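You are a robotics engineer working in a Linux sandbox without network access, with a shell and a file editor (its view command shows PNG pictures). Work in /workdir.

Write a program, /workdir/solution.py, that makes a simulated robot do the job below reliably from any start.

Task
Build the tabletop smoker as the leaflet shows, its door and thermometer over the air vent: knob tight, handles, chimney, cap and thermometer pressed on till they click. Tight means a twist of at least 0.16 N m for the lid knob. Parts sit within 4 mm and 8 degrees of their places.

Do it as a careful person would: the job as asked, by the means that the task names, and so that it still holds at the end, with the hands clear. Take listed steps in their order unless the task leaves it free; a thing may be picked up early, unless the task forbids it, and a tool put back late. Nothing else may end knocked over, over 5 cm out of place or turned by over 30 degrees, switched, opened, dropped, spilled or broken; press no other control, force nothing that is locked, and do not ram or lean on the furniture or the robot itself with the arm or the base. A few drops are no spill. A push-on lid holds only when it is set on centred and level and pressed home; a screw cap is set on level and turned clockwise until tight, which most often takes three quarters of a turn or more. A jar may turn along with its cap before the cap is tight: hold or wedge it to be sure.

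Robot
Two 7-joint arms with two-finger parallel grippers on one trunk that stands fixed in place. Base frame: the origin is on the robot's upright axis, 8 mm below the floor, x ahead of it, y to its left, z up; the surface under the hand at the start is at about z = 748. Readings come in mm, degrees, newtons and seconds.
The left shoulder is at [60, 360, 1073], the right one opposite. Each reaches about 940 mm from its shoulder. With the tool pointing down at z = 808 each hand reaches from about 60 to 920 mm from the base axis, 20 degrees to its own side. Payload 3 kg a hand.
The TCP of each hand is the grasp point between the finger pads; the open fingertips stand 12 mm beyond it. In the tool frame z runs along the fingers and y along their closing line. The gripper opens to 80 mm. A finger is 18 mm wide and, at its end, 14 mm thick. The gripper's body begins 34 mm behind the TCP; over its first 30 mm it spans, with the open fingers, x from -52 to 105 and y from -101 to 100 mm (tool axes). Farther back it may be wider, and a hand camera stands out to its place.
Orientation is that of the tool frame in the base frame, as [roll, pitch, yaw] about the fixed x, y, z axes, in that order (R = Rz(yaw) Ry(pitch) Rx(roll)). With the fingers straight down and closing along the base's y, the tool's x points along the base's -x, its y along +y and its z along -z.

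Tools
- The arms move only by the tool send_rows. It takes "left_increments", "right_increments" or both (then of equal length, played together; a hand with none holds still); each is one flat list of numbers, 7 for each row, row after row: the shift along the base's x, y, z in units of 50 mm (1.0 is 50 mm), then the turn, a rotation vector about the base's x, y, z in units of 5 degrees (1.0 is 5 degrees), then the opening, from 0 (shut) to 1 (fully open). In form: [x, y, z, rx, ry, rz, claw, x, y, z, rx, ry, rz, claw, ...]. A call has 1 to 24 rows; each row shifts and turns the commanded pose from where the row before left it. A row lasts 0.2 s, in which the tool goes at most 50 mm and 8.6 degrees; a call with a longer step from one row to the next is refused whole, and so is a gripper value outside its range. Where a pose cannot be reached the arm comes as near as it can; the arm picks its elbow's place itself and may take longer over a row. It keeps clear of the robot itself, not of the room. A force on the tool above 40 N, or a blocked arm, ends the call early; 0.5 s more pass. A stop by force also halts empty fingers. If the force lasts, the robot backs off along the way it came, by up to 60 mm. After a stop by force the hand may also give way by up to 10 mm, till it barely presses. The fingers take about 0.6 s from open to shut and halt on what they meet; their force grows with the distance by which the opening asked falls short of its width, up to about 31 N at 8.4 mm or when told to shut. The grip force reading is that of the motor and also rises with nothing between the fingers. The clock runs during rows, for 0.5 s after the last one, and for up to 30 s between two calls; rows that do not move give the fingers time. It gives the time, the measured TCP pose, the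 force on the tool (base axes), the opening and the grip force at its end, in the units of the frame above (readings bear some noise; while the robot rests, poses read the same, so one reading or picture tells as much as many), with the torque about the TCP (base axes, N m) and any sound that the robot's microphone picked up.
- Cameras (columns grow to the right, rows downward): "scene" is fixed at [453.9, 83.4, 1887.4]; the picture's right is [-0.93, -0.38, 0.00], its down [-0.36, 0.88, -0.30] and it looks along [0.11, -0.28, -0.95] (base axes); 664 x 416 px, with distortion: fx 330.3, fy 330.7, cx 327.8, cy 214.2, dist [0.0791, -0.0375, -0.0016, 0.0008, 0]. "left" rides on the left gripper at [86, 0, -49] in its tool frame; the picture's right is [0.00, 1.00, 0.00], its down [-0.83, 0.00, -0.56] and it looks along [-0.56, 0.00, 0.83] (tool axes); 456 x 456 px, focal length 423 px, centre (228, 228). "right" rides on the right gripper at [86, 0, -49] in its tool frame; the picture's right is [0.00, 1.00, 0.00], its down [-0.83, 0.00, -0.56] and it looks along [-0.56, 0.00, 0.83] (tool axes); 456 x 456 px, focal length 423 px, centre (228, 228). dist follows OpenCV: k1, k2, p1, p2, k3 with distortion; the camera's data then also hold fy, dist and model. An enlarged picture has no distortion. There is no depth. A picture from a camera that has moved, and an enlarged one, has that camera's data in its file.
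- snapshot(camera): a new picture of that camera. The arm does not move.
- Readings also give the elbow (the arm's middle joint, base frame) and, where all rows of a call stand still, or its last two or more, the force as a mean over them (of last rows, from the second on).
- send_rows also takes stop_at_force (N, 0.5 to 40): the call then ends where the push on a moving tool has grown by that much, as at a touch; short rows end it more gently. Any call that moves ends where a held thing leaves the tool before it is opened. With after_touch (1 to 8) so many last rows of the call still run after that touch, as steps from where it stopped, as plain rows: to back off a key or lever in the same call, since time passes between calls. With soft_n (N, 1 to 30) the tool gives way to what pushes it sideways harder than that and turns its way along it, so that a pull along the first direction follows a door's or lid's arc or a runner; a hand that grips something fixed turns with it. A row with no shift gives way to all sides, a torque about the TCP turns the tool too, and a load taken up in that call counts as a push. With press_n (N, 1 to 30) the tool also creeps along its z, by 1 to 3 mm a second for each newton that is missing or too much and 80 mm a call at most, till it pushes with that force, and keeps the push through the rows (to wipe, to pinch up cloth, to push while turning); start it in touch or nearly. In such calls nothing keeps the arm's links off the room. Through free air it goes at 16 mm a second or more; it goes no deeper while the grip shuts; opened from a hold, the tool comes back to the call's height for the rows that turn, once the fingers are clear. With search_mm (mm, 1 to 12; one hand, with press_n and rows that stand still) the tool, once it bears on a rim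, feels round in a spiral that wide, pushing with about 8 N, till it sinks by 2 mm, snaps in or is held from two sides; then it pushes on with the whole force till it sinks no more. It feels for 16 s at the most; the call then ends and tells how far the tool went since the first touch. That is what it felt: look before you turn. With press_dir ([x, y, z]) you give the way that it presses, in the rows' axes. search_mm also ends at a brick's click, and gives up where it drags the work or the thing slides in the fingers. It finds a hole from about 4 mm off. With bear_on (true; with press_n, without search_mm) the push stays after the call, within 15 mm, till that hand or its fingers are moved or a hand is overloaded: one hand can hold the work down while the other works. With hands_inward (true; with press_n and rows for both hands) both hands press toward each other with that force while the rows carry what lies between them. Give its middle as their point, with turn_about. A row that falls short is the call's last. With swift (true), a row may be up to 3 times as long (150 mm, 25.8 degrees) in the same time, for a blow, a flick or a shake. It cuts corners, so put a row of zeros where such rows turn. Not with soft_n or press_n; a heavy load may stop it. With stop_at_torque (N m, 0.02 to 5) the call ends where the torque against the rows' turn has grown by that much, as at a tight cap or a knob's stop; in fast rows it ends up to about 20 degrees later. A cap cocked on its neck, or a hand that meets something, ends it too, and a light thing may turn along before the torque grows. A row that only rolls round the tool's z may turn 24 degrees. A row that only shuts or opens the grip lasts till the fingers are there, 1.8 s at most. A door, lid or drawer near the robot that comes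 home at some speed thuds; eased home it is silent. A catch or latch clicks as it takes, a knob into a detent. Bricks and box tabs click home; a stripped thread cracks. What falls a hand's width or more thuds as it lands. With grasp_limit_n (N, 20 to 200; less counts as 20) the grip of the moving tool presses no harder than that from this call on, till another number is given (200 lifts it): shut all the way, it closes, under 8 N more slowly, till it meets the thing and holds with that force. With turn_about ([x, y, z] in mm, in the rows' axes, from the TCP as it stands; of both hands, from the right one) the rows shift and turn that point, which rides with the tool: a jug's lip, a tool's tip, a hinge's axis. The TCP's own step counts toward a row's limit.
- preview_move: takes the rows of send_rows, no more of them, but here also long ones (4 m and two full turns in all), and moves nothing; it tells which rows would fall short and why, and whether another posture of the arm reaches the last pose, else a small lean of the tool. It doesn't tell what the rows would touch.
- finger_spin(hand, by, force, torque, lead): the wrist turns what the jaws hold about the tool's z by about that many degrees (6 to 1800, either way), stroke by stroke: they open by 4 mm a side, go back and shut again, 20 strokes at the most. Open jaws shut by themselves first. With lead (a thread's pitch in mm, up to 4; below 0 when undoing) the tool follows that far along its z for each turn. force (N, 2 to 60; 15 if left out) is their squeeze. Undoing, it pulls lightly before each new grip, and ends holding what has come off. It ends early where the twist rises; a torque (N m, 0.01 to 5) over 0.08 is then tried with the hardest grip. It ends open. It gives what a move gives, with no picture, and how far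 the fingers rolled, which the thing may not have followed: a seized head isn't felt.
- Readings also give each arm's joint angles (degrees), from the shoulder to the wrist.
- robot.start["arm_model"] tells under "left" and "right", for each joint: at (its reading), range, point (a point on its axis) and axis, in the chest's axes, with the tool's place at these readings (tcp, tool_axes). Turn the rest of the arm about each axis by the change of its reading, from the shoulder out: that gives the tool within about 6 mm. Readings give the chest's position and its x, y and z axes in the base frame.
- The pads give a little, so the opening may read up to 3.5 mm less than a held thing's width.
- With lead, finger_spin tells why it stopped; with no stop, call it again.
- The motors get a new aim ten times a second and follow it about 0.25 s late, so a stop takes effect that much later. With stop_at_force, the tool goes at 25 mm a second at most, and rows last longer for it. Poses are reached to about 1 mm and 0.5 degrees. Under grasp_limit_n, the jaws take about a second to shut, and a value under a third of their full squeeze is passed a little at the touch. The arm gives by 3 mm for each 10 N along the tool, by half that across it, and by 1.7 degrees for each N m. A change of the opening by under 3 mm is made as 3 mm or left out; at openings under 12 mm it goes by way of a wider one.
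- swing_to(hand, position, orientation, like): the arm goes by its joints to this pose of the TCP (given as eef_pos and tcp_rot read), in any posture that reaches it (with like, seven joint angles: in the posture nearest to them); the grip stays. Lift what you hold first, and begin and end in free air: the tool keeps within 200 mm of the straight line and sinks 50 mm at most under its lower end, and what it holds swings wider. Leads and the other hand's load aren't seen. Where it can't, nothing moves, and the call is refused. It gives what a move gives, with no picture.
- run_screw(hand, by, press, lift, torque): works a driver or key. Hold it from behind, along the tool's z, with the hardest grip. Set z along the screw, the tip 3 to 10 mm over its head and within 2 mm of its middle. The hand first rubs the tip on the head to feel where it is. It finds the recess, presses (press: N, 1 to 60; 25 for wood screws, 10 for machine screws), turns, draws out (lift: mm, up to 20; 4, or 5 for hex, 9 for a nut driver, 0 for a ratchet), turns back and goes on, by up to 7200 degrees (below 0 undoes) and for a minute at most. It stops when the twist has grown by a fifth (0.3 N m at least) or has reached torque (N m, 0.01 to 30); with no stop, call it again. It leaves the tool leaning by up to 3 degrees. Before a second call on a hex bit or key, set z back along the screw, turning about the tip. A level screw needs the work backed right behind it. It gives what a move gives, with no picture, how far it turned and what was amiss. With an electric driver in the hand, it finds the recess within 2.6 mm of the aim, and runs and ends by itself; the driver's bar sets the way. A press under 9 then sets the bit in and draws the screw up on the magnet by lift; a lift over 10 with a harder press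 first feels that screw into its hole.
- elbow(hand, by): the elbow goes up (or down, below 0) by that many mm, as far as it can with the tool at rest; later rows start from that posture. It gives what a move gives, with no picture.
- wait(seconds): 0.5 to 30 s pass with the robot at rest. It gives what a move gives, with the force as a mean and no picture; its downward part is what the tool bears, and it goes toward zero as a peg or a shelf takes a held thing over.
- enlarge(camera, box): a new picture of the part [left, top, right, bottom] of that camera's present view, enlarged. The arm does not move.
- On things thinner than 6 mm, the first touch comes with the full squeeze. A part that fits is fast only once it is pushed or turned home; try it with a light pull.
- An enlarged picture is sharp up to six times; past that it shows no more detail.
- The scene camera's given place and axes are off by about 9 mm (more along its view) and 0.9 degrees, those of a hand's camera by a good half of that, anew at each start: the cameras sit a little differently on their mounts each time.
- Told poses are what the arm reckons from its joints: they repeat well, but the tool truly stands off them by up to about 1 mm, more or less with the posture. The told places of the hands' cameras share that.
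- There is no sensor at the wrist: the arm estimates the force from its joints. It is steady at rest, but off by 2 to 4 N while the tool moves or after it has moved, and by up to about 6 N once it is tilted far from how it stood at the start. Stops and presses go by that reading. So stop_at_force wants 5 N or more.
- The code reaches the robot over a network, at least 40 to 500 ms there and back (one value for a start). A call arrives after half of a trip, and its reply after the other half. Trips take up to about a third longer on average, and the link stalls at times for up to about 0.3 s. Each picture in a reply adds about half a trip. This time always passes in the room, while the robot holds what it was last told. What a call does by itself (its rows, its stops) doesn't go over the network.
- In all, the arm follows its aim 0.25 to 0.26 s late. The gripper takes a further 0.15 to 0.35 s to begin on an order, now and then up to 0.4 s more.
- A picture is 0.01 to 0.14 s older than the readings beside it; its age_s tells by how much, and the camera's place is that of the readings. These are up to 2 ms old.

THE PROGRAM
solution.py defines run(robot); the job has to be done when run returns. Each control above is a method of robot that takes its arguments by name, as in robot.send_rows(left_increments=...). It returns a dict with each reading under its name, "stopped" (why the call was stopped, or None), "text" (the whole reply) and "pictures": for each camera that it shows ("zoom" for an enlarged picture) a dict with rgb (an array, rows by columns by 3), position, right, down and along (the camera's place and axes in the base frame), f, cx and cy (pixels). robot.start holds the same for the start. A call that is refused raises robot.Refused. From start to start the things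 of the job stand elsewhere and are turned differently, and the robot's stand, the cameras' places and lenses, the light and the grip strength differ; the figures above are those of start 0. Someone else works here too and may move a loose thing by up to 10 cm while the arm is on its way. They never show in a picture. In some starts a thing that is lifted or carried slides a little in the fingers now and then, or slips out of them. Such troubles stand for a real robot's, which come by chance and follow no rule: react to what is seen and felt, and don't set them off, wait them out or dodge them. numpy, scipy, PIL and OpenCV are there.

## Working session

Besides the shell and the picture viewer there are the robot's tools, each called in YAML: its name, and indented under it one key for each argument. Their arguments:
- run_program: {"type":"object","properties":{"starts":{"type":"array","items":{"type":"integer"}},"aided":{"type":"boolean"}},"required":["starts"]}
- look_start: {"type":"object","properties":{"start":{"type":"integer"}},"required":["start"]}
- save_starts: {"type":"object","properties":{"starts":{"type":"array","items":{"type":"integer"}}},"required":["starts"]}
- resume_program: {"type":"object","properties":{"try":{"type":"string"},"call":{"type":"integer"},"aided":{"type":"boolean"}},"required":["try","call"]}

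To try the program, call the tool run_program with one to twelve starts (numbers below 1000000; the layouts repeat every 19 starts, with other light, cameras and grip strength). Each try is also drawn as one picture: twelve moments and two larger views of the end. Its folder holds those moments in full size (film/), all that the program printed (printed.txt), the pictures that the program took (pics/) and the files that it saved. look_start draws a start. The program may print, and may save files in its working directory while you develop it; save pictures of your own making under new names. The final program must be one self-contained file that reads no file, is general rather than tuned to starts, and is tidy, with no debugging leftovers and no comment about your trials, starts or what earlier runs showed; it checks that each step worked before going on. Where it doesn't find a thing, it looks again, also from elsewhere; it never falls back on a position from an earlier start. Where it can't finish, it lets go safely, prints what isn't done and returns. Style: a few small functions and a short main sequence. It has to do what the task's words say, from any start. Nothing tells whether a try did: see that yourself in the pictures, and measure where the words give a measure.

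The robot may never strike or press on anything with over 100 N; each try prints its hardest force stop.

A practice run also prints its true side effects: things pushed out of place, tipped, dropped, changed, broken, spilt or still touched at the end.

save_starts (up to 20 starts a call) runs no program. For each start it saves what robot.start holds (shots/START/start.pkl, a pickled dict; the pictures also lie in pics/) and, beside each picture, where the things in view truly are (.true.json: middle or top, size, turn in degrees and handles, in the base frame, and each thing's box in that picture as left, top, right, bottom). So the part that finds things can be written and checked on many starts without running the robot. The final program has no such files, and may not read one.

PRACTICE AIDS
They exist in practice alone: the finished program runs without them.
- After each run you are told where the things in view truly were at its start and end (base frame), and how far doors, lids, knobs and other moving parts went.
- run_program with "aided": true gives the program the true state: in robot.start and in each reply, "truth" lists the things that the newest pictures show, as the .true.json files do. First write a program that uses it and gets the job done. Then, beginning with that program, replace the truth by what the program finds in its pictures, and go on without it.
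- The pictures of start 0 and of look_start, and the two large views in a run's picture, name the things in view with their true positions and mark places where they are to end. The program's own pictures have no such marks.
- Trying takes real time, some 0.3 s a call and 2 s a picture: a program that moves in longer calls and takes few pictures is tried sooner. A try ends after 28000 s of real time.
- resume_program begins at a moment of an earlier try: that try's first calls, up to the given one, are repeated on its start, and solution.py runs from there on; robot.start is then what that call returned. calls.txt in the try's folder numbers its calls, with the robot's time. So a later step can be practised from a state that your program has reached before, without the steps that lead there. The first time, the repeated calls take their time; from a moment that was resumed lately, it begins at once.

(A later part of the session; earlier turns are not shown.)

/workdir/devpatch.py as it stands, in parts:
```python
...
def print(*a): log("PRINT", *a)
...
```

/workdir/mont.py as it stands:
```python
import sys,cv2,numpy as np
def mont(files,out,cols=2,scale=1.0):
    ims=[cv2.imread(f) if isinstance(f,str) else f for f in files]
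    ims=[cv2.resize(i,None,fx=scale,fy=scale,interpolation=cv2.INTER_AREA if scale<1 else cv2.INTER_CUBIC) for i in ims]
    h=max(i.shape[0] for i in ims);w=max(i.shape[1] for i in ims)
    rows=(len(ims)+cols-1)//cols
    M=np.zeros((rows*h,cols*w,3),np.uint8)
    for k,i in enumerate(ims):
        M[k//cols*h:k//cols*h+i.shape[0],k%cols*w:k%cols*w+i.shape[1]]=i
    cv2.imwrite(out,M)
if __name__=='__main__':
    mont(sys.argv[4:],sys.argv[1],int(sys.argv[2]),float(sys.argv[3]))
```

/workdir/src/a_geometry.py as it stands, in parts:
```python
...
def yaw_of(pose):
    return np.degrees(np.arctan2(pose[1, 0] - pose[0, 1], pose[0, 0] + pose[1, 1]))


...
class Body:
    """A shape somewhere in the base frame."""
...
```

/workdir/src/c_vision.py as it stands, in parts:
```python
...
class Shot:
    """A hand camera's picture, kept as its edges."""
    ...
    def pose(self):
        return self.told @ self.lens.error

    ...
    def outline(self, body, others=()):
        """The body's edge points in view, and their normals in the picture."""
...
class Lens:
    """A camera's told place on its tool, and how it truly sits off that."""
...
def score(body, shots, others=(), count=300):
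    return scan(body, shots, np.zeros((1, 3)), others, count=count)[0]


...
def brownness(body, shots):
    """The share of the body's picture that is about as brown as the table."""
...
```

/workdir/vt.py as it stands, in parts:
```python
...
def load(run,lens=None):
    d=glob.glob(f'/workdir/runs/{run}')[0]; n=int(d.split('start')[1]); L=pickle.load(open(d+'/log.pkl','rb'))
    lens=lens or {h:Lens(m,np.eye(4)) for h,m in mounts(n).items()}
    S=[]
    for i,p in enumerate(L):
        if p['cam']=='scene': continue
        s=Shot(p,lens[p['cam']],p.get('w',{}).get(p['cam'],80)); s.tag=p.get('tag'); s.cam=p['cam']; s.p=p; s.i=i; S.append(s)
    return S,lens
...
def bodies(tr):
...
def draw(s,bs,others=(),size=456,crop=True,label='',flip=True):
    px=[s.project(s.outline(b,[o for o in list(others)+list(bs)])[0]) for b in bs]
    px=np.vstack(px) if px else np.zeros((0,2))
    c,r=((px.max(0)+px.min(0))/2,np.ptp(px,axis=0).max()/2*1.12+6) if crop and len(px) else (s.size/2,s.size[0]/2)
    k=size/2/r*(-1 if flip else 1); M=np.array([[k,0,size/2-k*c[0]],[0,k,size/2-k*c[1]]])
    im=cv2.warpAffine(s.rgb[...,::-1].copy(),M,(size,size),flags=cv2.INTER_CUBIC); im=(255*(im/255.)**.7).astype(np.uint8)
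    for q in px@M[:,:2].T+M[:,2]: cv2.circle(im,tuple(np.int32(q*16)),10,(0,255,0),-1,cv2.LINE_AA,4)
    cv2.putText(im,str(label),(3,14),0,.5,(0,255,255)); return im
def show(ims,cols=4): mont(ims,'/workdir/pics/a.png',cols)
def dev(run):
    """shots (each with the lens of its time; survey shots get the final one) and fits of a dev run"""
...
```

```bash
cd /workdir && cat src/f_bench.py src/g_steps.py
```

```text
# ---------------------------------------------------------------- knowing where things are

# The left hand's x, y, z, yaw and tilt for a look over the table; the right hand mirrors them.
SURVEY = [(420, 560, 1200, 15, -12), (420, 320, 1200, 0, -4), (450, 80, 1200, -10, -14), (700, 250, 1180, 80, -10),
          (640, 360, 1130, 0, -20), (720, 420, 1180, -90, -2), (620, 300, 1150, -180, -25)]
LOOKING = 44  # the opening at which a hand's camera sees both fingers whole
SURE = 0.2  # the score from which a thing counts as seen


def cheapest(options, surcharge):
    """The best of (cost, option) pairs; the surcharge is only worked out where it can matter."""
    least, choice = np.inf, None
    for cost, option in sorted(options, key=lambda entry: entry[0]):
        if cost >= least:
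            break
        cost += surcharge(option)
        if cost < least:
            least, choice = cost, option
    return choice


class Bench:
    """The arms, and what is known of the things on the table."""

    def __init__(self, robot):
        self.arms = [Arm(robot, name) for name in ("left", "right")]
        self.table, self.things, self.arm = 740, {}, self.arms[0]
        self.riders = {name: {part: frame(*at) for part, at in entry[2].items()} for name, entry in LAYOUT.items()}

    def others(self, *names):
        return [Body(TABLE, frame(z=self.table))] + [body for name, body in self.things.items() if name not in names]

    def use(self, arm):
        for other in self.arms:
            if other is not arm or abs(arm.joints[2]) > 40:
                other.park(self.others())
        self.arm = arm

    def overview(self):
        shots = []
        for arm in self.arms:
            self.use(arm)
            arm.opening = LOOKING
            for x, y, z, yaw, tilt in SURVEY:
                arm.travel(tool_pose([x, y * arm.side, z], yaw * arm.side, tilt), self.others())
                shots.append(arm.shoot())
        return shots

    def is_free(self, body):
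        """Whether the body stands apart from all that is known."""
        return all(norm((body.pose - other.pose)[:2, 3]) > 0.8 * sum(b.shape.bounds.high[:2].min() for b in (body, other))
                   for other in self.things.values())

    def find(self, name, shots):
        """Looks for a standing thing all over the table."""
        (shape, turns, _), contents = LAYOUT[name], self.riders[name]
        whole = shape.drawing(False) if turns is None else Shape(
            *shape.solids, *(s for part, at in contents.items() for s in SHAPES[part].solids_at(at)))
        poses = [frame(x, y, self.table, yaw=yaw)
                 for x in range(350, 1000, 200) for y in range(-800, 700, 200) for yaw in turns or [0]]
        for mark, body in search(whole, poses, 104, shots, self.others()):
            if mark > SURE and self.is_free(body) and (name != "knob" or brownness(body, shots) > 0.7):
                body.shape = shape
                self.things[name] = turned_to_fit(body, shots, self.others()) if turns is None else body
                self.things.update({part: Body(SHAPES[part], body.pose @ at) for part, at in contents.items()})
                return

    def survey(self):
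        shots, lenses = self.overview(), [arm.lens for arm in self.arms]
        self.table = align_lenses(shots, lenses, self.table)
        for name in LAYOUT:
            self.find(name, shots)
        self.table = fit_lenses(shots, lenses, list(self.things.values()), self.table)
        for name in LAYOUT.keys() - self.things.keys():
            self.search_for(name)

    def search_for(self, name):
        name = next((holder for holder, riders in self.riders.items() if name in riders), name)
        if name in self.things:
            shots = [self.look(name, heading(self.arm.pose) + 100, 380, -10) for _ in range(3)]
            for gone in (name, *self.riders[name]):
                del self.things[gone]
            self.find(name, shots)
        if name not in self.things:
            self.find(name, self.overview())
        if name not in self.things:
            raise Trouble(f"the {name} is nowhere to be seen")

    def look(self, name, yaw, distance, tilt):
        """A shot of a thing from about that side and distance."""
        arm, body, others = self.arm, self.things[name], self.others(name)
        points = apply(body.pose, body.shape.wire[::3])
        options = []
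        for turn, lean, farther in itertools.product(range(-180, 180, 20), (0, -10, 10, 20, 35), (0, 50, 100, 170)):
            pose = tool_pose(body.middle, yaw + turn, tilt + lean)
            pose = pose @ frame(*-apply(arm.lens.mount, np.array([0, 0, distance + farther])))
            options.append((arm.strain(pose) + abs(turn) / 15 + abs(lean) / 5 + farther / 15, pose))

        def hindrance(pose):
            if clearance(arm.bodies(pose, 80), self.others(), 30) < 30:
                return np.inf
            eye = (pose @ arm.lens.mount)[:3, 3]
            return 40 * np.any([other.hides(points, eye) for other in others], axis=0).mean()

        pose = cheapest(options, hindrance)
        if pose is None:
            raise Trouble(f"the {arm.name} hand finds no view of the {name}")
        arm.opening = 80
        arm.travel(pose, self.others())
        return arm.shoot()

    def locate(self, name, shots, slack=STANDING):
        """Fits a thing anew near its known place."""
        others = self.others(name)
        body = scan(self.things[name], shots, grid(0.5, 5, 5), others, count=300)[1]
        fit(body, shots, slack, others)
        if score(body, shots[-1:], others) < SURE / 2:
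            raise Missing(name)
        self.things[name] = body

    def inspect(self, name, yaw, tilt=0):
        shot = self.look(name, yaw, 140 + 1.2 * self.things[name].shape.radius, tilt)
        self.locate(name, [shot])
        return shot

    def seat(self, part):
        return self.things[part.host].pose @ part.seat

    def set_in(self, part):
        self.things[part.name] = Body(part.shape, self.seat(part))
        for riders in self.riders.values():
            riders.pop(part.name, None)
        self.riders["bowl"][part.name] = inv(self.things["bowl"].pose) @ self.seat(part)

    def is_seated(self, part):
        miss = inv(self.seat(part)) @ self.things[part.name].pose
        return norm(miss[:3, 3]) < 3.8 and (part.symmetry == ROUND or abs(wrap(yaw_of(miss), part.symmetry)) < 5)


# ---------------------------------------------------------------- choosing a grasp

BACK = frame(z=-35)  # from a grasp to where the open fingers are clear of the part


@dataclass
class Grasp:
    arm: Arm
    grip: Grip
    hold: np.ndarray  # the tool's pose in the part's frame
    turn: np.ndarray  # of the part in its seat


def holds(grip):
    """The tool's poses for a grip, each with its cost."""
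    for flip, tilt in itertools.product((0, 180), range(-48, 49, 6)):
        yield grip.cost + abs(tilt) / 4, grip.at @ tool_pose([0, 0, 0], flip, tilt) @ frame(z=-3)


def risk(arm, pose, opening, width, body, obstacles):
    """The cost of how narrowly the hand gets to a body with open fingers, and up with shut ones."""
    empty = [arm.bodies(pose @ frame(z=-back), opening) for back in (0, 12, 35)]
    full = [arm.bodies(raised(pose, height), width) for height in (12, 30, 60)]
    fingers, hand = 4, 15
    for ways, near in ((empty, obstacles + [body]), (full, obstacles)):
        fingers = clearance([way[0] for way in ways], obstacles, fingers)
        hand = clearance([body for way in ways for body in way[1:]], near, hand) if fingers > 0.8 else 0
        if hand < 2.5 or clearance([empty[0][0]], [body], 1) < 0.8:
            return np.inf
    return 8 / fingers + 60 / hand - 6


def is_blind(bench, part, camera):
    """Whether the host hides the part's foot, at the mouth of its seat, from a camera in the part's frame."""
    pose = raised(bench.seat(part), part.depth + 5)
    return bench.things[part.host].hides(pose[None, :3, 3], (pose @ camera)[:3, 3])[0]


def choose_grasp(bench, part):
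    """The arm and grasp that best take the part from where it is to its seat."""
    others, options = bench.others(part.name), []

    def ends(arm, hold, pose, opening, width, lift):
        for turn in around(*range(0, 360, part.symmetry)):
            tool = pose @ turn @ hold
            strain = max(arm.strain(tool), arm.strain(raised(tool, lift)))
            if strain < np.inf:
                yield strain, turn, functools.cache(
                    functools.partial(risk, arm, tool, opening, width, Body(part.shape, pose), others))

    for arm, grip in itertools.product(bench.arms, part.grips):
        for cost, hold in holds(grip):
            takes = ends(arm, hold, bench.things[part.name].pose, grip.opening, grip.width, 35)
            puts = ends(arm, hold, bench.seat(part), grip.release, grip.width, part.headroom)
            puts = [(strain + 12 * is_blind(bench, part, turn @ hold @ arm.lens.mount), turn, narrow)
                    for strain, turn, narrow in puts]
            options += [(cost + take[0] + put[0], (arm, grip, hold, take, put))
                        for take, put in itertools.product(takes, puts)]
    choice = cheapest(options, lambda option: option[3][2]() + option[4][2]())
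    if choice is None:
        raise Trouble(f"no hand can bring the {part.name} to its seat")
    arm, grip, hold, take, put = choice
    return Grasp(arm, grip, take[1] @ hold, put[1] @ inv(take[1]))


# ---------------------------------------------------------------- bringing a part to its seat

LEANING = [3, 3, 1, 3, 3, 8]  # the slack of a thing that may lean
HELD = [2, 0.3, 0.05, 0.7, 3, 0.7]  # of one between the pads, with z along the camera's sight
SLID = [2, 0.3, 2, 1, 3, 1]
NUDGES = [np.eye(4)] + [at @ frame(radius) @ inv(at) for radius in (1.3, 2.6) for at in around(0, 120, 240, 60, 180, 300)]


def feel(arm, goal, pace=2.5):
    """Goes toward the goal till the hand meets something. Gives the way that is left."""
    left = np.inf
    while True:
        stopped = arm.follow(goal, pace=pace, stop_at_force=6)
        before, left = left, norm(goal[:3, 3] - arm.pose[:3, 3])
        if not stopped or left < 4 or left > before - 1.5:
            return left


def reach(arm, goal):
    """Goes to a goal that should be free."""
    if feel(arm, goal, pace=4.5) > 4:
        raise Trouble(f"something is in the way of the {arm.name} hand")
    arm.aim(goal)


def is_holding(grasp):
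    return grasp.arm.opening == 0 and abs(grasp.arm.width - grasp.grip.width) < min(4, 0.6 * grasp.grip.width)


def let_go(arm, opening):
    if arm.push > 6:
        arm.stay(4, press_n=2, press_dir=DOWNWARD)
    arm.jaws(opening)
    arm.move(arm.pose @ BACK, pace=8)


def take(bench, part, grasp):
    def target():
        return bench.things[part.name].pose @ grasp.hold

    arm = grasp.arm
    side_view = bench.inspect(part.name, heading(target()) - 70 * arm.side)
    arm.opening = grasp.grip.opening
    arm.travel(target() @ BACK, bench.others())
    bench.locate(part.name, [side_view, arm.shoot()], STANDING if part.name in LAYOUT else LEANING)
    arm.aim(target() @ BACK)
    reach(arm, target())
    arm.jaws(0)
    if not is_holding(grasp):
        raise Trouble(f"the fingers did not close on the {part.name}")
    arm.move(target() @ inv(grasp.hold) @ frame(z=35) @ grasp.hold, pace=7)


def line_up(bench, part, grasp, host_view):
    """Finds how the part lies between the pads, and where its host is as seen from there."""
    arm, shot, others = grasp.arm, grasp.arm.shoot(), bench.others(part.name)
    pads, kept = arm.pose @ frame(z=3, pitch=-50), Body(part.shape, arm.pose @ inv(grasp.hold))
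    swung = [Body(part.shape, pads @ frame(pitch=swing) @ inv(pads) @ kept.pose) for swing in range(-12, 13, 3)]
    slid = ranked(scan(body, [shot], grid(0.5, 8, 0, 8) @ pads[:3, :3].T, others) for body in swung)[0][1]
    trued = replace(kept)
    fit(trued, [shot], HELD, others, about=pads)
    fit(slid, [shot], SLID, others, about=pads)
    body = ranked((score(body, [shot], others) + bonus, body) for body, bonus in ((kept, 0.1), (trued, 0.08), (slid, 0)))[0][1]
    grasp.hold = inv(body.pose) @ arm.pose
    fit(bench.things[part.host], [host_view, shot], STANDING, others + [body])


def insert(bench, part, grasp, host_view):
    def over(height, nudge=np.eye(4)):
        return nudge @ raised(bench.seat(part) @ grasp.turn @ grasp.hold, height)

    arm = grasp.arm
    arm.travel(over(part.headroom), bench.others(part.name), Body(part.shape, inv(grasp.hold)))
    line_up(bench, part, grasp, host_view)
    arm.aim(over(part.headroom))
    arm.clicked = False
    for nudge in NUDGES:
        reach(arm, over(part.depth + 8))
        line_up(bench, part, grasp, host_view)
        reach(arm, over(part.depth + 4, nudge))
        feel(arm, over(-2, nudge))
        height = arm.pose[2, 3] - over(0)[2, 3]
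        if height < (3 if part.fastening == "loose" else max(part.depth / 2, part.depth - 10)):
            return
    raise Trouble(f"the {part.name} does not go into its seat")


def put_back(bench, part, grasp):
    origin = bench.things[part.name].pose @ grasp.hold
    grasp.arm.travel(raised(origin, 50), bench.others(part.name), Body(part.shape, inv(grasp.hold)))
    grasp.arm.aim(raised(origin, 50))
    feel(grasp.arm, raised(origin, -2))


def bring(bench, part):
    """Sets the part into its seat, or else back where it was."""
    grasp = choose_grasp(bench, part)
    arm = grasp.arm
    bench.use(arm)
    host_view = bench.inspect(part.host, heading(bench.seat(part) @ grasp.turn @ grasp.hold) - 70 * arm.side, -15)
    try:
        take(bench, part, grasp)
        insert(bench, part, grasp, host_view)
        bench.set_in(part)
        if part.fastening == "press":
            press_till_click(arm)
    except Trouble:
        if is_holding(grasp):
            put_back(bench, part, grasp)
        raise
    finally:
        let_go(arm, max(arm.opening, grasp.grip.release))


# ---------------------------------------------------------------- fastening

def press_till_click(arm):
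    for force in (12, 18, 24, 30, 30, 30):
        if not arm.clicked:
            arm.stay(8, press_n=force, press_dir=DOWNWARD)


def push_home(bench, part):
    """Presses on the part's top with shut fingers."""
    body, others = bench.things[part.name], bench.others(part.name)
    poses = [(tilt, body.pose @ tool_pose([0, 0, part.shape.bounds.high[2] + 4], yaw, tilt) @ frame(z=-12))
             for yaw in range(0, 360, 90) for tilt in range(-24, 25, 6)]
    options = [(arm.strain(raised(pose, 30)) + abs(tilt) / 3 + 5 * (arm is not bench.arm), (arm, pose))
               for arm in bench.arms for tilt, pose in poses]
    choice = cheapest(options, lambda option: risk(*option, 0, 0, body, others))
    if choice is None:
        raise Trouble(f"no hand can press on the {part.name}")
    arm, pose = choice
    bench.use(arm)
    arm.opening, arm.clicked = 0, False
    arm.travel(raised(pose, 30), bench.others())
    arm.aim(raised(pose, 30))
    feel(arm, raised(pose, -5))
    press_till_click(arm)
    let_go(arm, 0)
    if not arm.clicked:
        raise Trouble(f"the {part.name} did not click")


def widest_stroke(bench):
    """The arm that can turn the knob farthest in one grip, and its poses from first to last."""
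    head, options = apply(bench.things["knob"].pose, np.array([0, 0, 31])), []
    for arm, tilt in itertools.product(bench.arms, (0, 3, 6, 10)):
        middle = arm.polar(tool_pose(head, 0))[1] - 45 * arm.side
        poses = [tool_pose(head, middle + spin, tilt) for spin in range(140, -141, -20)]
        for fine, run in itertools.groupby(poses, lambda pose: arm.strain(pose) < np.inf):
            run = list(run)
            options.append((fine * len(run) / (3 + tilt), (arm, run)))
    return ranked(options)[0][1]


def turn_knob(arm, poses):
    """One stroke, bearing down so that the lid stays. Gives the twist that the knob held at its end."""
    bear = dict(press_n=20, press_dir=DOWNWARD, bear_on=True)
    arm.aim(poses[0])
    arm.jaws(0)
    if abs(arm.width - 30) > 4:
        raise Trouble("the fingers did not close on the knob")
    arm.stay(4, **bear)
    free = arm.twist
    for rows in np.array_split(np.tile([0, 0, 0, 0, 0, -20 / 7], (7 * len(poses) - 7, 1)), len(poses) // 3 + 1):
        if arm.send(rows, stop_at_torque=0.35, **bear) or arm.twist - free > 0.4:
            break
    twist = arm.twist
    arm.stay(4, press_n=2, press_dir=DOWNWARD)
    arm.jaws(42)
    return twist - arm.twist


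def tighten(bench):
    arm, poses = widest_stroke(bench)
    bench.use(arm)
    arm.opening = 42
    arm.travel(poses[0] @ BACK, bench.others())
    reach(arm, poses[0])
    for _ in range(0, 8 * 360, 20 * len(poses)):
        twist = turn_knob(arm, poses)
        if twist > 0.35:
            break
        arm.move(*arm.leg(arm.polar(arm.pose), arm.polar(poses[0])))
    let_go(arm, 42)
    if twist <= 0.35:
        raise Trouble("the knob does not get tight")


# ---------------------------------------------------------------- the job

def install(bench, part):
    """Seats and fastens a part and looks whether it sits right, in a few attempts at most."""
    for _ in range(4):
        try:
            if not bench.is_seated(part):
                bring(bench, part)
            if part.fastening == "screw":
                tighten(bench)
            elif part.fastening != "loose" and not bench.arm.clicked:
                push_home(bench, part)
            bench.locate(part.host, [bench.inspect(part.name, heading(bench.arm.pose))])
            if bench.is_seated(part):
                return
        except Missing as missing:
            print(f"{part.name}: {missing}")
            bench.search_for(missing.name)
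        except Trouble as trouble:
            print(f"{part.name}: {trouble}")
    raise Trouble(f"the {part.name} could not be fitted")


def run(robot):
    bench, to_do = Bench(robot), list(PARTS)
    try:
        bench.survey()
        while to_do:
            install(bench, to_do[0])
            to_do.pop(0)
        print("The smoker is built.")
    except (Trouble, robot.Refused) as trouble:
        print(f"Stopped: {trouble}. Not done: {', '.join(part.name for part in to_do)}.")
    with contextlib.suppress(Trouble, robot.Refused):
        bench.arm.park(bench.others())
```

```bash
cd /workdir && cat mk.py devpatch.py vt.py sf.py rep.sh st.py ed.py tune.py t7.py | head -c 16000; ls runs
```

```text
"""mk.py [final] [last=PART] [from=RUN:PART]  -> solution.py"""
import glob,sys,pickle,numpy as np
A=dict((a.split('=')+[1])[:2] for a in sys.argv[1:])
s=''.join(open(f).read() for f in sorted(glob.glob('/workdir/src/*.py')))
if 'final' not in A:
    st=None
    if 'from' in A:
        r,p=A['from'].split(':'); st=pickle.load(open(f'runs/{r}/dev.pkl','rb'))['states'][p]; print('resume at call',st['call'])
        st=dict(st,part=p,table=float(st['table']),things={k:(n,P.tolist()) for k,(n,P) in st['things'].items()},lens=[(m.tolist(),e.tolist()) for m,e in st['lens']])
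    s+=f"\nSTATE={st!r}\nLAST={A.get('last')!r}\n"+open('devpatch.py').read()+(open(A['extra']).read() if 'extra' in A else '')
compile(s,'solution.py','exec'); open('/workdir/solution.py','w').write(s); print(len(s.split('\n')),'lines')


# ======== development logging
import sys, time, pickle, traceback, builtins
np.set_printoptions(precision=1, suppress=True, linewidth=200)
G = dict(bench=None, clock=0, shots=[], fits=[], calls=0, t0=time.time(), truth=None)
def log(*a): open("out.txt", "a").write(f"{G['clock']:.0f}|{G['calls']} " + " ".join(map(str, a)) + "\n")
def print(*a): log("PRINT", *a)
def six(P): return np.r_[P[:3, 3], turn_of(P)].round(1)
def who(): return [f.name for f in traceback.extract_stack()[:-2] if f.name not in ("wrapped", "<genexpr>", "<lambda>")]
def sname(shape): return next((k for k, v in globals().items() if v is shape and k.isupper()), "?")
class Spy:
    def __init__(s, r): s.r = r; s.start = r.start; s.Refused = r.Refused
    def __getattr__(s, n):
        def call(**k):
            r = getattr(s.r, n)(**k); G["calls"] += 1; G["clock"] = r.get("clock", G["clock"])
            if n in ("snapshot", "enlarge"): G["truth"] = r.get("truth")
            h = "left" if "left_increments" in k or k.get("hand") == "left" else "right"
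            extra = [x[:260] for x in r["text"].split("\n") if x and not x.startswith(("left_", "right_", "chest", "clock")) and "joints allow" not in x] if n != "snapshot" else []
            extra = [x[:17] if "changed by as much" in x else x for x in extra]
            extra = [x.replace("; the commanded pose is now the measured one", "") for x in extra if "stops so far" not in x]
            if any("heard" in x or len(x) > 17 and "stopped" in x for x in extra): log("EVENT", "/".join(who()[-4:-1]), *extra)
            opts = {a: b for a, b in k.items() if "increments" not in a and a != "press_dir"}
            if n == "send_rows" and (opts or extra or not any(k[h + "_increments"][:6])) or n == "swing_to":
                log("   .", "/".join(who()[-4:-1]), h[0], opts if n == "send_rows" else n, np.array(r[h + "_eef_pos"]), "F", np.array(r[h + "_ft_force"]), "Tz", r[h + "_ft_torque"][2], "w", r[h + "_width"], *extra)
            return r
        return call
_shot = Shot.__init__
def shot_init(s, picture, lens, opening):
    _shot(s, picture, lens, opening); b = G["bench"]; s.i = len(G["shots"])
    G["shots"].append(dict(picture, cam=next(a.name for a in b.arms if a.lens is lens), opening=opening, mount=lens.mount, error=lens.error, truth=G["truth"], call=G["calls"], table=b.table,
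                           tag=G.get("part", "") + ":" + "/".join(who()[-3:-1]), things={k: (sname(v.shape), v.pose) for k, v in b.things.items()}, tool=b.arm.pose, q=b.arm.joints))
Shot.__init__ = shot_init
_fit = fit
def fit(body, shots, slack, others=(), about=None, **o):
    before = body.pose; r = _fit(body, shots, slack, others, about, **o); w = who()
    if "search" not in w:
        G["fits"].append(dict(shape=sname(body.shape), before=before, pose=body.pose, shots=[s.i for s in shots], others=[(sname(v.shape), v.pose) for v in others], who=w[-1], part=G.get("part"), slack=slack, about=about))
        log(f"  fit#{len(G['fits']) - 1}", w[-1], sname(body.shape), [s.i for s in shots], r, "at", np.r_[body.pose[:3, 3], yaw_of(body.pose)], "score", [round(float(score(body, [s], others)), 2) for s in shots])
    return r
def traced(name, after=None, owner=None):
    f = getattr(owner, name) if owner else globals()[name]
    def wrapped(*a, **k):
        if name == "install": G["part"] = a[1].name; log("==", a[1].name, f"real {time.time() - G['t0']:.0f} cpu {time.process_time():.0f}"); dump()
        r = f(*a, **k)
        if after: log(" ", name, after(r, *a))
        return r
    setattr(owner, name, wrapped) if owner else globals().__setitem__(name, wrapped)
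def dump():
    b = G["bench"]
    G.setdefault("states", {})[G.get("part")] = dict(call=G["calls"], table=b.table, things={k: (sname(v.shape), v.pose) for k, v in b.things.items()}, lens=[(a.lens.mount, a.lens.error) for a in b.arms], arm=b.arms.index(b.arm))
traced("install")
traced("choose_grasp", lambda g, b, p: f"{g.arm.name} grip {p.grips.index(g.grip) if g.grip in p.grips else -1} tilt {-np.degrees(np.arcsin(g.hold[2, 0])):.0f} j3 {g.arm.joints[2]}")
traced("feel", lambda r, a, g, *k: f"{who()[-1]} off {(a.pose - g)[:3, 3]}")
traced("line_up", lambda r, b, p, g, v: f"HOLD {p.name} {six(G['hold'] @ inv(g.hold))}")
traced("take", lambda r, b, p, g: G.__setitem__("hold", g.hold) or f"w {g.arm.width}")
traced("turn_knob", lambda r, *a: r)
traced("insert", lambda r, b, p, g, v: f"IN {p.name} {six(inv(b.seat(p)) @ g.arm.pose @ inv(g.turn @ g.hold))}")
traced("is_seated", lambda r, b, p: f"{r} {six(inv(b.seat(p)) @ b.things[p.name].pose)}", Bench)
traced("survey", lambda r, b: f"table {b.table:.1f} lens {[six(a.lens.error) for a in b.arms]} missing {set(SHAPES) - set(b.things)}", Bench)
_init = Bench.__init__
def bench_init(s, robot):
    G["bench"] = s; _init(s, robot)
    if STATE:
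        s.table, s.arm = STATE["table"], s.arms[STATE["arm"]]; s.things = {k: Body(globals()[n], np.array(p)) for k, (n, p) in STATE["things"].items()}
        for a, (m, e) in zip(s.arms, STATE["lens"]): a.lens = Lens(np.array(m), np.array(e))
        s.survey = lambda: None
        del PARTS[:[p.name for p in PARTS].index(STATE["part"])]
    if LAST: del PARTS[[p.name for p in PARTS].index(LAST) + 1:]
Bench.__init__ = bench_init
_run = run
def run(robot):
    try: _run(Spy(robot))
    except Exception: log("CRASH", traceback.format_exc())
    finally:
        log(f"END real {time.time() - G['t0']:.0f} cpu {time.process_time():.0f}")
        pickle.dump({k: G.get(k) for k in ("shots", "fits", "states")}, open("dev.pkl", "wb"))
import glob,pickle,sys,time
exec(''.join(open(f).read() for f in sorted(glob.glob('/workdir/src/*.py'))))
from mont import mont
np.set_printoptions(precision=2,suppress=True,linewidth=170)
def T(p,R): M=np.eye(4); M[:3,:3]=R; M[:3,3]=p; return M
def told(p): return T(p['position'],Rotation.from_matrix(np.transpose([p['right'],p['down'],p['along']])).as_matrix())
def mounts(n):
    st=pickle.load(open(f'/workdir/shots/{n%19}/start.pkl','rb'))
    return {h:inv(frame(*st[h+'_eef_pos'],*st[h+'_tcp_rot']))@told(st['pictures'][h]) for h in ('left','right')}
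def load(run,lens=None):
    d=glob.glob(f'/workdir/runs/{run}')[0]; n=int(d.split('start')[1]); L=pickle.load(open(d+'/log.pkl','rb'))
    lens=lens or {h:Lens(m,np.eye(4)) for h,m in mounts(n).items()}
    S=[]
    for i,p in enumerate(L):
        if p['cam']=='scene': continue
        s=Shot(p,lens[p['cam']],p.get('w',{}).get(p['cam'],80)); s.tag=p.get('tag'); s.cam=p['cam']; s.p=p; s.i=i; S.append(s)
    return S,lens
def lens0():
    C=pickle.load(open('/workdir/cal0.pkl','rb')); return {h:Lens(m,frame(*C[h][:6])) for h,m in mounts(0).items()}
NAMES=dict(bowl=(BOWL,3.2),basket=(BASKET,0),chunk=(CHUNK,0),barrel=(BARREL,-5.5),door=(DOOR,0),pan=(PAN,0),grate=(GRATE,0),lid=(LID,0),handle=(HANDLE,0),knob=(KNOB,0),chimney=(CHIMNEY,0),cap=(CAP,0),thermometer=(THERMOMETER,0),stand=(STAND,0),rest=(REST,0),leaflet=(LEAFLET,96))
FULL='fire bowl,charcoal basket,hickory chunk,smoker barrel,fire door,water pan,cooking grate,smoker lid,side handle,lid knob,chimney,chimney cap,lid thermometer,parts stand,handle rest,leaflet'.split(',')
def bodies(tr):
    W={}
    for x in tr:
        n=x['name'].split()[-1]
        if x['name'] in FULL:
            sh,dx=NAMES[n]; b=Body(sh,frame(*x['centre'][:2],x['foot_top_z'][0],yaw=x['yaw']+90)@frame(-dx))
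            if n in W and n in('handle','leaflet') and norm(W[n].middle-b.middle)>5: n+='2'
            W[n]=b
    return W
def truth(run): return bodies(pickle.load(open(glob.glob(f'/workdir/runs/{run}')[0]+'/truth.pkl','rb')))
RUNS=[f'015_start{n}' for n in(1,2,3,4)]+[f'016_start{n}' for n in(8,9,11,13,14,15,17,19)]
def draw(s,bs,others=(),size=456,crop=True,label='',flip=True):
    px=[s.project(s.outline(b,[o for o in list(others)+list(bs)])[0]) for b in bs]
    px=np.vstack(px) if px else np.zeros((0,2))
    c,r=((px.max(0)+px.min(0))/2,np.ptp(px,axis=0).max()/2*1.12+6) if crop and len(px) else (s.size/2,s.size[0]/2)
    k=size/2/r*(-1 if flip else 1); M=np.array([[k,0,size/2-k*c[0]],[0,k,size/2-k*c[1]]])
    im=cv2.warpAffine(s.rgb[...,::-1].copy(),M,(size,size),flags=cv2.INTER_CUBIC); im=(255*(im/255.)**.7).astype(np.uint8)
    for q in px@M[:,:2].T+M[:,2]: cv2.circle(im,tuple(np.int32(q*16)),10,(0,255,0),-1,cv2.LINE_AA,4)
    cv2.putText(im,str(label),(3,14),0,.5,(0,255,255)); return im
def show(ims,cols=4): mont(ims,'/workdir/pics/a.png',cols)
def dev(run):
    """shots (each with the lens of its time; survey shots get the final one) and fits of a dev run"""
    D=pickle.load(open(glob.glob(f'/workdir/runs/{run}')[0]+'/dev.pkl','rb'))
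    class Lazy(dict):
        def __missing__(S,i):
            p=D['shots'][i]; e=p if i>=14 or p['things'] else next((q for q in D['shots'][14:] if q['cam']==p['cam']),None)
            e=e['error'] if e else list(D['states'].values())[0]['lens'][p['cam']=='right'][1]
            s=Shot(p,Lens(p['mount'],e),p['opening']); s.p=p; s.i=i; s.tag=p['tag']; s.cam=p['cam']; s.things={k:Body(globals()[n],P) for k,(n,P) in p['things'].items()}; S[i]=s; return s
    return Lazy(),D
def B(pairs): return [Body(globals()[n],P) for n,P in pairs if n in globals()]
def zoom(s,bs,P,c,r,size=520):
    im=draw(s,bs,size=456*4,crop=False); q=(456-s.project(apply(P,np.array(c,float))))*4; k=r*4*s.focal/norm(apply(P,np.array(c,float))-s.pose[:3,3])
    M=np.array([[size/2/k,0,size/2-q[0]*size/2/k],[0,size/2/k,size/2-q[1]*size/2/k]]); return cv2.warpAffine(im,M,(size,size))
"""sf.py RUN "[fit idx]" cols size [full] [last] : overlays of logged fits"""
from vt import *
ims=[]
for spec in sys.argv[1].split(';'):
    r,idx=spec.split(':'); S,D=dev(r)
    for k in eval(idx):
        f=D['fits'][k]; b=Body(globals()[f['shape']],f['pose'])
        for i in f['shots'][-1 if 'last' in sys.argv else 0:]: ims.append(draw(S[i],[b],B(f['others']),int(sys.argv[3]),'full' not in sys.argv,f"{r.split('start')[1]} #{k} s{i} {f['who']} {f['shape']}"))
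show(ims,int(sys.argv[2]))
#!/bin/bash
# rep.sh RUN : brief report
for d in runs/$1*; do echo "## ${d#runs/} $(grep -o 'END.*' $d/out.txt) probes: $(awk '/== /{if(n>1)printf "%s=%d ",p,n; p=$3$4; sub("real","",p); n=0} /feel insert/{n++} END{if(n>1)printf "%s=%d",p,n}' $d/out.txt)"
grep -E "PRINT|CRASH|Error|EVENT" $d/out.txt | grep -v -E "heard: snap$|torque against|twist" | sed 's/stops so far.*//; s/Not done.*//' | grep -v -E "EVENT [^ ]* (stopped in row [0-9]+ *)?$" | cut -c1-${2:-200} | head -${3:-12}; done
"""st.py RUN : per part, over the starts: in-hand correction, pose at the end of the insertion, seat check"""
import sys,glob,re,numpy as np,collections
np.set_printoptions(precision=1,suppress=True,linewidth=200)
R=collections.defaultdict(lambda:collections.defaultdict(list))
for d in sum((glob.glob(f'runs/{r}*') for r in sys.argv[1:]),[]):
    for l in open(d+'/out.txt'):
        if ' == ' in l: p=l.split(' == ')[1].split(' real')[0]
        v=lambda: np.array(l.split('[')[-1].split(']')[0].split(),float)
        if 'HOLD' in l: h=v()
        if ' IN ' in l: R[p]['hold'].append(h[:3]); R[p]['z'].append(v()[2:3])
        if 'is_seated True' in l: R[p]['seat'].append(v()[[0,1,5]])
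for p,r in R.items(): print(p,len(r['z']),*(f'{k} {np.median(x,0)}±{np.abs(x-np.median(x,0)).max(0)}' for k,x in r.items()))
def sub(f,a,b):
    import glob
    f=glob.glob(f'/workdir/src/{f}*')[0] if len(f)==1 else f
    s=open(f).read(); assert s.count(a)==1,(f,a,s.count(a)); open(f,'w').write(s.replace(a,b))
def redef(f,head,new):
    """replace the def/class starting with head (incl. indentation) by new text"""
    import glob,re
    f=glob.glob(f'/workdir/src/{f}*')[0] if len(f)==1 else f
    L=open(f).read().split('\n'); I=[i for i,l in enumerate(L) if l.lstrip().startswith(head)]; assert len(I)==1,(head,I)
    i=I[0]; ind=len(L[i])-len(L[i].lstrip()); j=i+1
    while j<len(L) and (not L[j].strip() or len(L[j])-len(L[j].lstrip())>ind): j+=1
    k=j
    while not L[j-1].strip(): j-=1
    open(f,'w').write('\n'.join(L[:i]+(new.strip('\n').split('\n')+L[j:] if new else L[k:])))
from vt import *
from multiprocessing import Pool
cv2.setNumThreads(1)
def quality(shape,groups):
    t=n=0
    for shots,pose,others,slack in groups:
        b=Body(shape,pose)
        for s in shots:
            P,N=s.outline(b,others)
            if len(P):
                q=np.float32(s.project(P))[:,None]; sl,cl=edge_strength(cv2.remap(s.tensor,q,None,cv2.INTER_CUBIC)[:,0],N); t+=(np.sqrt(sl)*cl).sum(); n+=len(P)
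    return t/n
def _q(p): return quality(J['build'](**p),J['groups'])
def _f(i):
    shots,pose,others,slack=J['groups'][i]; b=Body(J['shape'],pose); fit(b,shots,slack,others); return b.pose
J={}
def tune(build,p,groups,steps=(1,.4),n=2):
    J['build']=build; J['groups']=groups
    for st in steps:
        J['shape']=build(**p)
        with Pool(2) as pool: P=pool.map(_f,range(len(groups)))
        J['groups']=groups=[(g[0],q,g[2],g[3]) for g,q in zip(groups,P)]
        with Pool(2) as pool:
            for k in p:
                V=p[k]+st*np.arange(-n,n+1); Q=np.array(pool.map(_q,[{**p,k:v} for v in V])); i=Q.argmax()
                p[k]=round(float(V[i]+(st*.5*(Q[i+1]-Q[i-1])/(2*Q[i]-Q[i-1]-Q[i+1]+1e-9) if 0<i<2*n else 0)),2)
        print(round(Q.max(),3),p,flush=True)
    return groups
def logged(runs,shape,who=None,least=.18,most=99):
    out=[]
    for d in sorted(sum((glob.glob(f'/workdir/runs/{r}') for r in runs),[])):
        S,D=dev(d.split('/')[-1]); got={}
        for f in D['fits']:
            if f['shape']==shape and (who is None or who(f)):
                shots=[S[i] for i in f['shots']]; o=B(f['others']); o=[x for x in o if x.shape is not globals()[shape] or norm(x.pose-f['pose'])>10]
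                if score(Body(globals()[shape],f['pose']),shots[-1:],o)>least: got[f['shots'][0]]=(shots,f['pose'],o,f['slack'])
        out+=list(got.values())[:most]
    print(shape,len(out),'groups'); return out
from tune import *
def build(top,wa,w0,w1,sill,ftop,fx,fy,lip,bz0,bz1,bx,s0,s1,s2,low,spr,spt,t0,t1):
    return Shape(Tube((90, low), (90, top), wall=3), Tube((spr, 0), (spr, spt), wall=3),
    *(Box((-86.9,-86.8),.1,(w0,w1),at=at) for at in around(-wa,wa)),
    *(Box((-86.6,-86.5),wa*.506,(z,z+.1),at=at) for at in around(-wa/1.5,0,wa/1.5) for z in (w0,w1)),
    *(Box((fx, -86), y, (sill, ftop)) for y in ((-fy, -31.2), (31.2, fy))),
    *(Box((fx, fx+2), y, (sill, ftop)) for y in ((-fy, -lip), (lip, fy))),
    Box((fx, -86), fy, (sill, 24)),
    *(Box(*bounds, (bz0, bz1), at=at) for at in around(0, 180) for bounds in ((bx, (89, s0)), (bx, (s1, s2)))),
    *(Box((inner, 87), 6, (z - 3, z), at=at) for at in around(*range(30, 360, 60)) for inner, z in ((78, t0), (68, t1))))
G=logged(['017_start0'],'BARREL',lambda f:f['who']=='locate')
C=pickle.load(open('ref.pkl','rb'))
for r in RUNS[::2]:
    A,l=load(r)
    for h in l: l[h].error=C[r]['err'][h]
    b=Body(BARREL,C[r]['W']['barrel']); near=sorted([s for s in A if s.shows(s.project(b.middle),90)],key=lambda s:norm(s.pose[:3,3]-b.middle))[:4]
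    G.append((near,b.pose,[],STANDING))
p=dict(top=132,wa=15,w0=30,w1=60,sill=21.5,ftop=71,fx=-103,fy=34.4,lip=24,bz0=93,bz1=105.5,bx=15.7,002_start0
003_start0
004_start0
005_start0
006_start0
007_start0
008_start0
009_start0
010_start0
011_start0
012_start0
013_start0
014_start0
015_start1
015_start2
015_start3
015_start4
016_start11
016_start13
016_start14
016_start15
016_start17
016_start19
016_start8
016_start9
017_start0
017_start3
018_start0
018_start1
018_start2
018_start3
018_start4
018_start8
```

```bash
cd /workdir && ls runs/018_start2 runs/018_start2/film | head -40; grep -n -i "left the tool" -B6 -A6 runs/018_start2/out.txt | cut -c1-260 | head -c 7000
```

```text
runs/018_start2:
calls.txt
dev.pkl
film
film.png
out.txt
pics
printed.txt
solution.py

runs/018_start2/film:
00_0s.png
01_25s.png
02_51s.png
03_84s.png
04_145s.png
05_183s.png
06_227s.png
07_281s.png
08_357s.png
09_495s.png
10_611s.png
11_718s.png
5-140|51   fit#0 locate BOWL [14] [ 0.8  0.1  0.  -0.   0.   0.1] at [736.5  33.2 745.2  28.8] score [0.3]
6-145|54   fit#1 locate BASKET [15] [ 0.7  0.3 -0.2  0.  -0.   0.3] at [519.6 129.6 745.3   0.9] score [0.25]
7-151|57   fit#2 locate BASKET [15, 16] [ 0.4  0.3 -0.  -0.  -0.  -0.1] at [519.5 129.4 745.3   0.7] score [0.25, 0.2]
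8-155|59    . reach/feel/follow l {'stop_at_force': 6} [472.8 116.2 784.5] F [-0.8 -0.2  0.7] Tz -0.28 w 22.1
9-155|59   feel reach off [ 0.  -0.   0.2]
10-157|60    . take/jaws/stay l {} [472.7 116.1 784.6] F [-1.   0.3  0.4] Tz -0.31 w 3.4
11:159|61 EVENT take/move/follow stopped in row 5 (left hand): the held thing left the tool; the commanded pose is now the measured one
12:159|61    . take/move/follow l {} [471.9 116.2 816.3] F [ 0.4 -0.6 -0.7] Tz 0.0 w 0.0 stopped in row 5 (left hand): the held thing left the tool; the commanded pose is now the measured one
13-161|62    . let_go/jaws/stay l {} [472.  116.2 816.1] F [ 2.1 -0.1 -1.3] Tz -0.1 w 18.0
14:162|63 PRINT basket: the left hand was stopped: stopped in row 5 (left hand): the held thing left the tool; the commanded pose is now the measured one
15-162|63   is_seated False [-143.8  188.9  -39.4    0.1    0.   -28.1]
16-162|63   choose_grasp left grip 0 tilt 0 j3 43.8
17-182|69   fit#3 locate BOWL [17] [ 0.3  0.1  0.  -0.   0.   0.1] at [736.8  33.4 745.3  28.9] score [0.28]
18-188|72   fit#4 locate BASKET [18] [ 0.7  0.6 -0.1  0.  -0.   0.1] at [517.6 129.  745.2   0.8] score [0.25]
19-194|75   fit#5 locate BASKET [18, 19] [0.2 0.4 0.3 0.  0.  0.8] at [517.8 128.9 745.5   1.6] score [0.24, 0.2]
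20-200|79    . reach/feel/follow l {'stop_at_force': 6} [470.9 115.5 784.4] F [1.6 0.3 0.8] Tz -0.23 w 22.0
--
175-601|294   fit#61 locate HANDLE [53] [ 0.3 -0.2 -0.2  0.   0.   1.7] at [ 885.1 -403.5  752.   -14.1] score [0.3]
176-606|297   fit#62 locate HANDLE [53, 54] [-0.8 -0.9  0.  -1.8  0.9 -0.4] at [ 884.7 -404.2  752.   -14.6] score [0.31, 0.3]
177-612|300    . reach/feel/follow r {'stop_at_force': 6} [ 856.4 -395.7  785.5] F [-1.8 -0.2  1.8] Tz -0.01 w 28.4
178-612|300   feel reach off [0.3 0.  0.6]
179-614|302    . take/jaws/stay r {} [ 856.1 -395.6  785.4] F [-1.4  0.3  2.1] Tz -0.02 w 15.1
180-616|303   take w 15.1
181:618|304 EVENT travel/move/follow stopped in row 5 (right hand): the held thing left the tool; the commanded pose is now the measured one
182:618|304    . travel/move/follow r {} [ 856.3 -395.3  904.9] F [-0.9 -0.2  0.8] Tz 0.11 w 0.0 stopped in row 5 (right hand): the held thing left the tool; the commanded pose is now the measured one
183-620|305    . let_go/jaws/stay r {} [ 856.3 -395.2  904.7] F [-0.4 -0.5  0. ] Tz 0.07 w 20.0
184:622|306 PRINT right handle: the right hand was stopped: stopped in row 5 (right hand): the held thing left the tool; the commanded pose is now the measured one
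185-622|306   is_seated False [ -70.  -341.2 -174.2   -1.4    1.5  -41.9]
186-622|306   choose_grasp right grip 1 tilt 24 j3 2.3
187-631|309   fit#63 locate BARREL [55] [-0.1  0.1 -0.1 -0.  -0.  -0. ] at [738.3  31.6 832.9  27.3] score [0.41]
188-637|312   fit#64 locate HANDLE [56] [-0.1 -0.7  0.  -0.  -0.  -0.8] at [ 889.4 -406.4  752.   -15.4] score [0.04]
189-639|313 PRINT right handle: the right handle is not where it was expected
190-650|322   is_seated False [ -70.2 -341.  -174.1    0.1    0.1  -43.1]
```

View /workdir/start0/pics/000_scene.png

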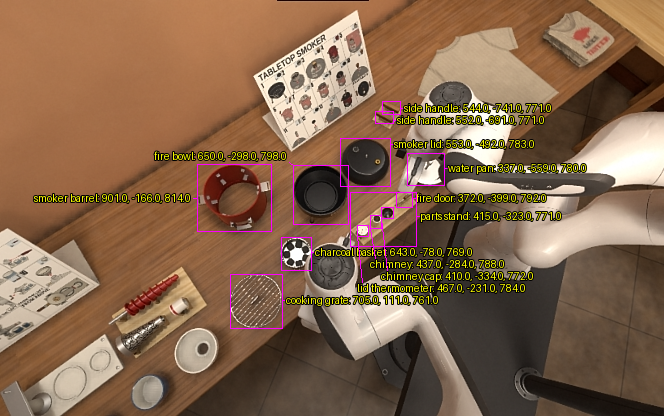

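```bash
cd /workdir && export OMP_NUM_THREADS=1 OPENBLAS_NUM_THREADS=1 && cat > t8.py <<'E'
from vt import *
ims=[]
for run,name in (('018_start4','knob'),('018_start8','rest')):
    S,D=dev(run) if 0 else (None,pickle.load(open(f'runs/{run}/dev.pkl','rb')))
    P=D['shots']; print(run,len(P))
    sh=[]
    for p in P[:14]:
        e=next(q for q in P[14:] if q['cam']==p['cam']); s=Shot(p,Lens(p['mount'],e['error']),p['opening']); sh.append(s)
    W=bodies([x for p in P[:14] for x in p['truth']]); things={k:Body(globals()[n],Q) for k,(n,Q) in P[-1]['things'].items()}
    print('table',P[-1]['table'],W[name].pose[:3,3],yaw_of(W[name].pose))
    for k in things:
        if k in W and norm((things[k].pose-W[k].pose)[:3,3])>4: print('  off',k,(things[k].pose-W[k].pose)[:3,3])
    b=W[name]; bs=[b]+([W['handle'],W['handle2']] if name=='rest' else [])
    for i,s in enumerate(sh):
        if len(s.outline(b,list(things.values()))[0]): ims.append(draw(s,bs,list(things.values()),220,label=f'{i} {score(b,[s],list(things.values())):.2f} {brownness(b,[s]):.2f}'))
    print(score(b,sh,list(things.values())),brownness(b,sh))
show(ims,6)
E
python3 t8.py
```

```text
018_start4 28Traceback (most recent call last):
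  File "/workdir/t8.py", line 10, in <module>
    print('table',P[-1]['table'],W[name].pose[:3,3],yaw_of(W[name].pose))
                                 ~^^^^^^
KeyError: 'knob'
```

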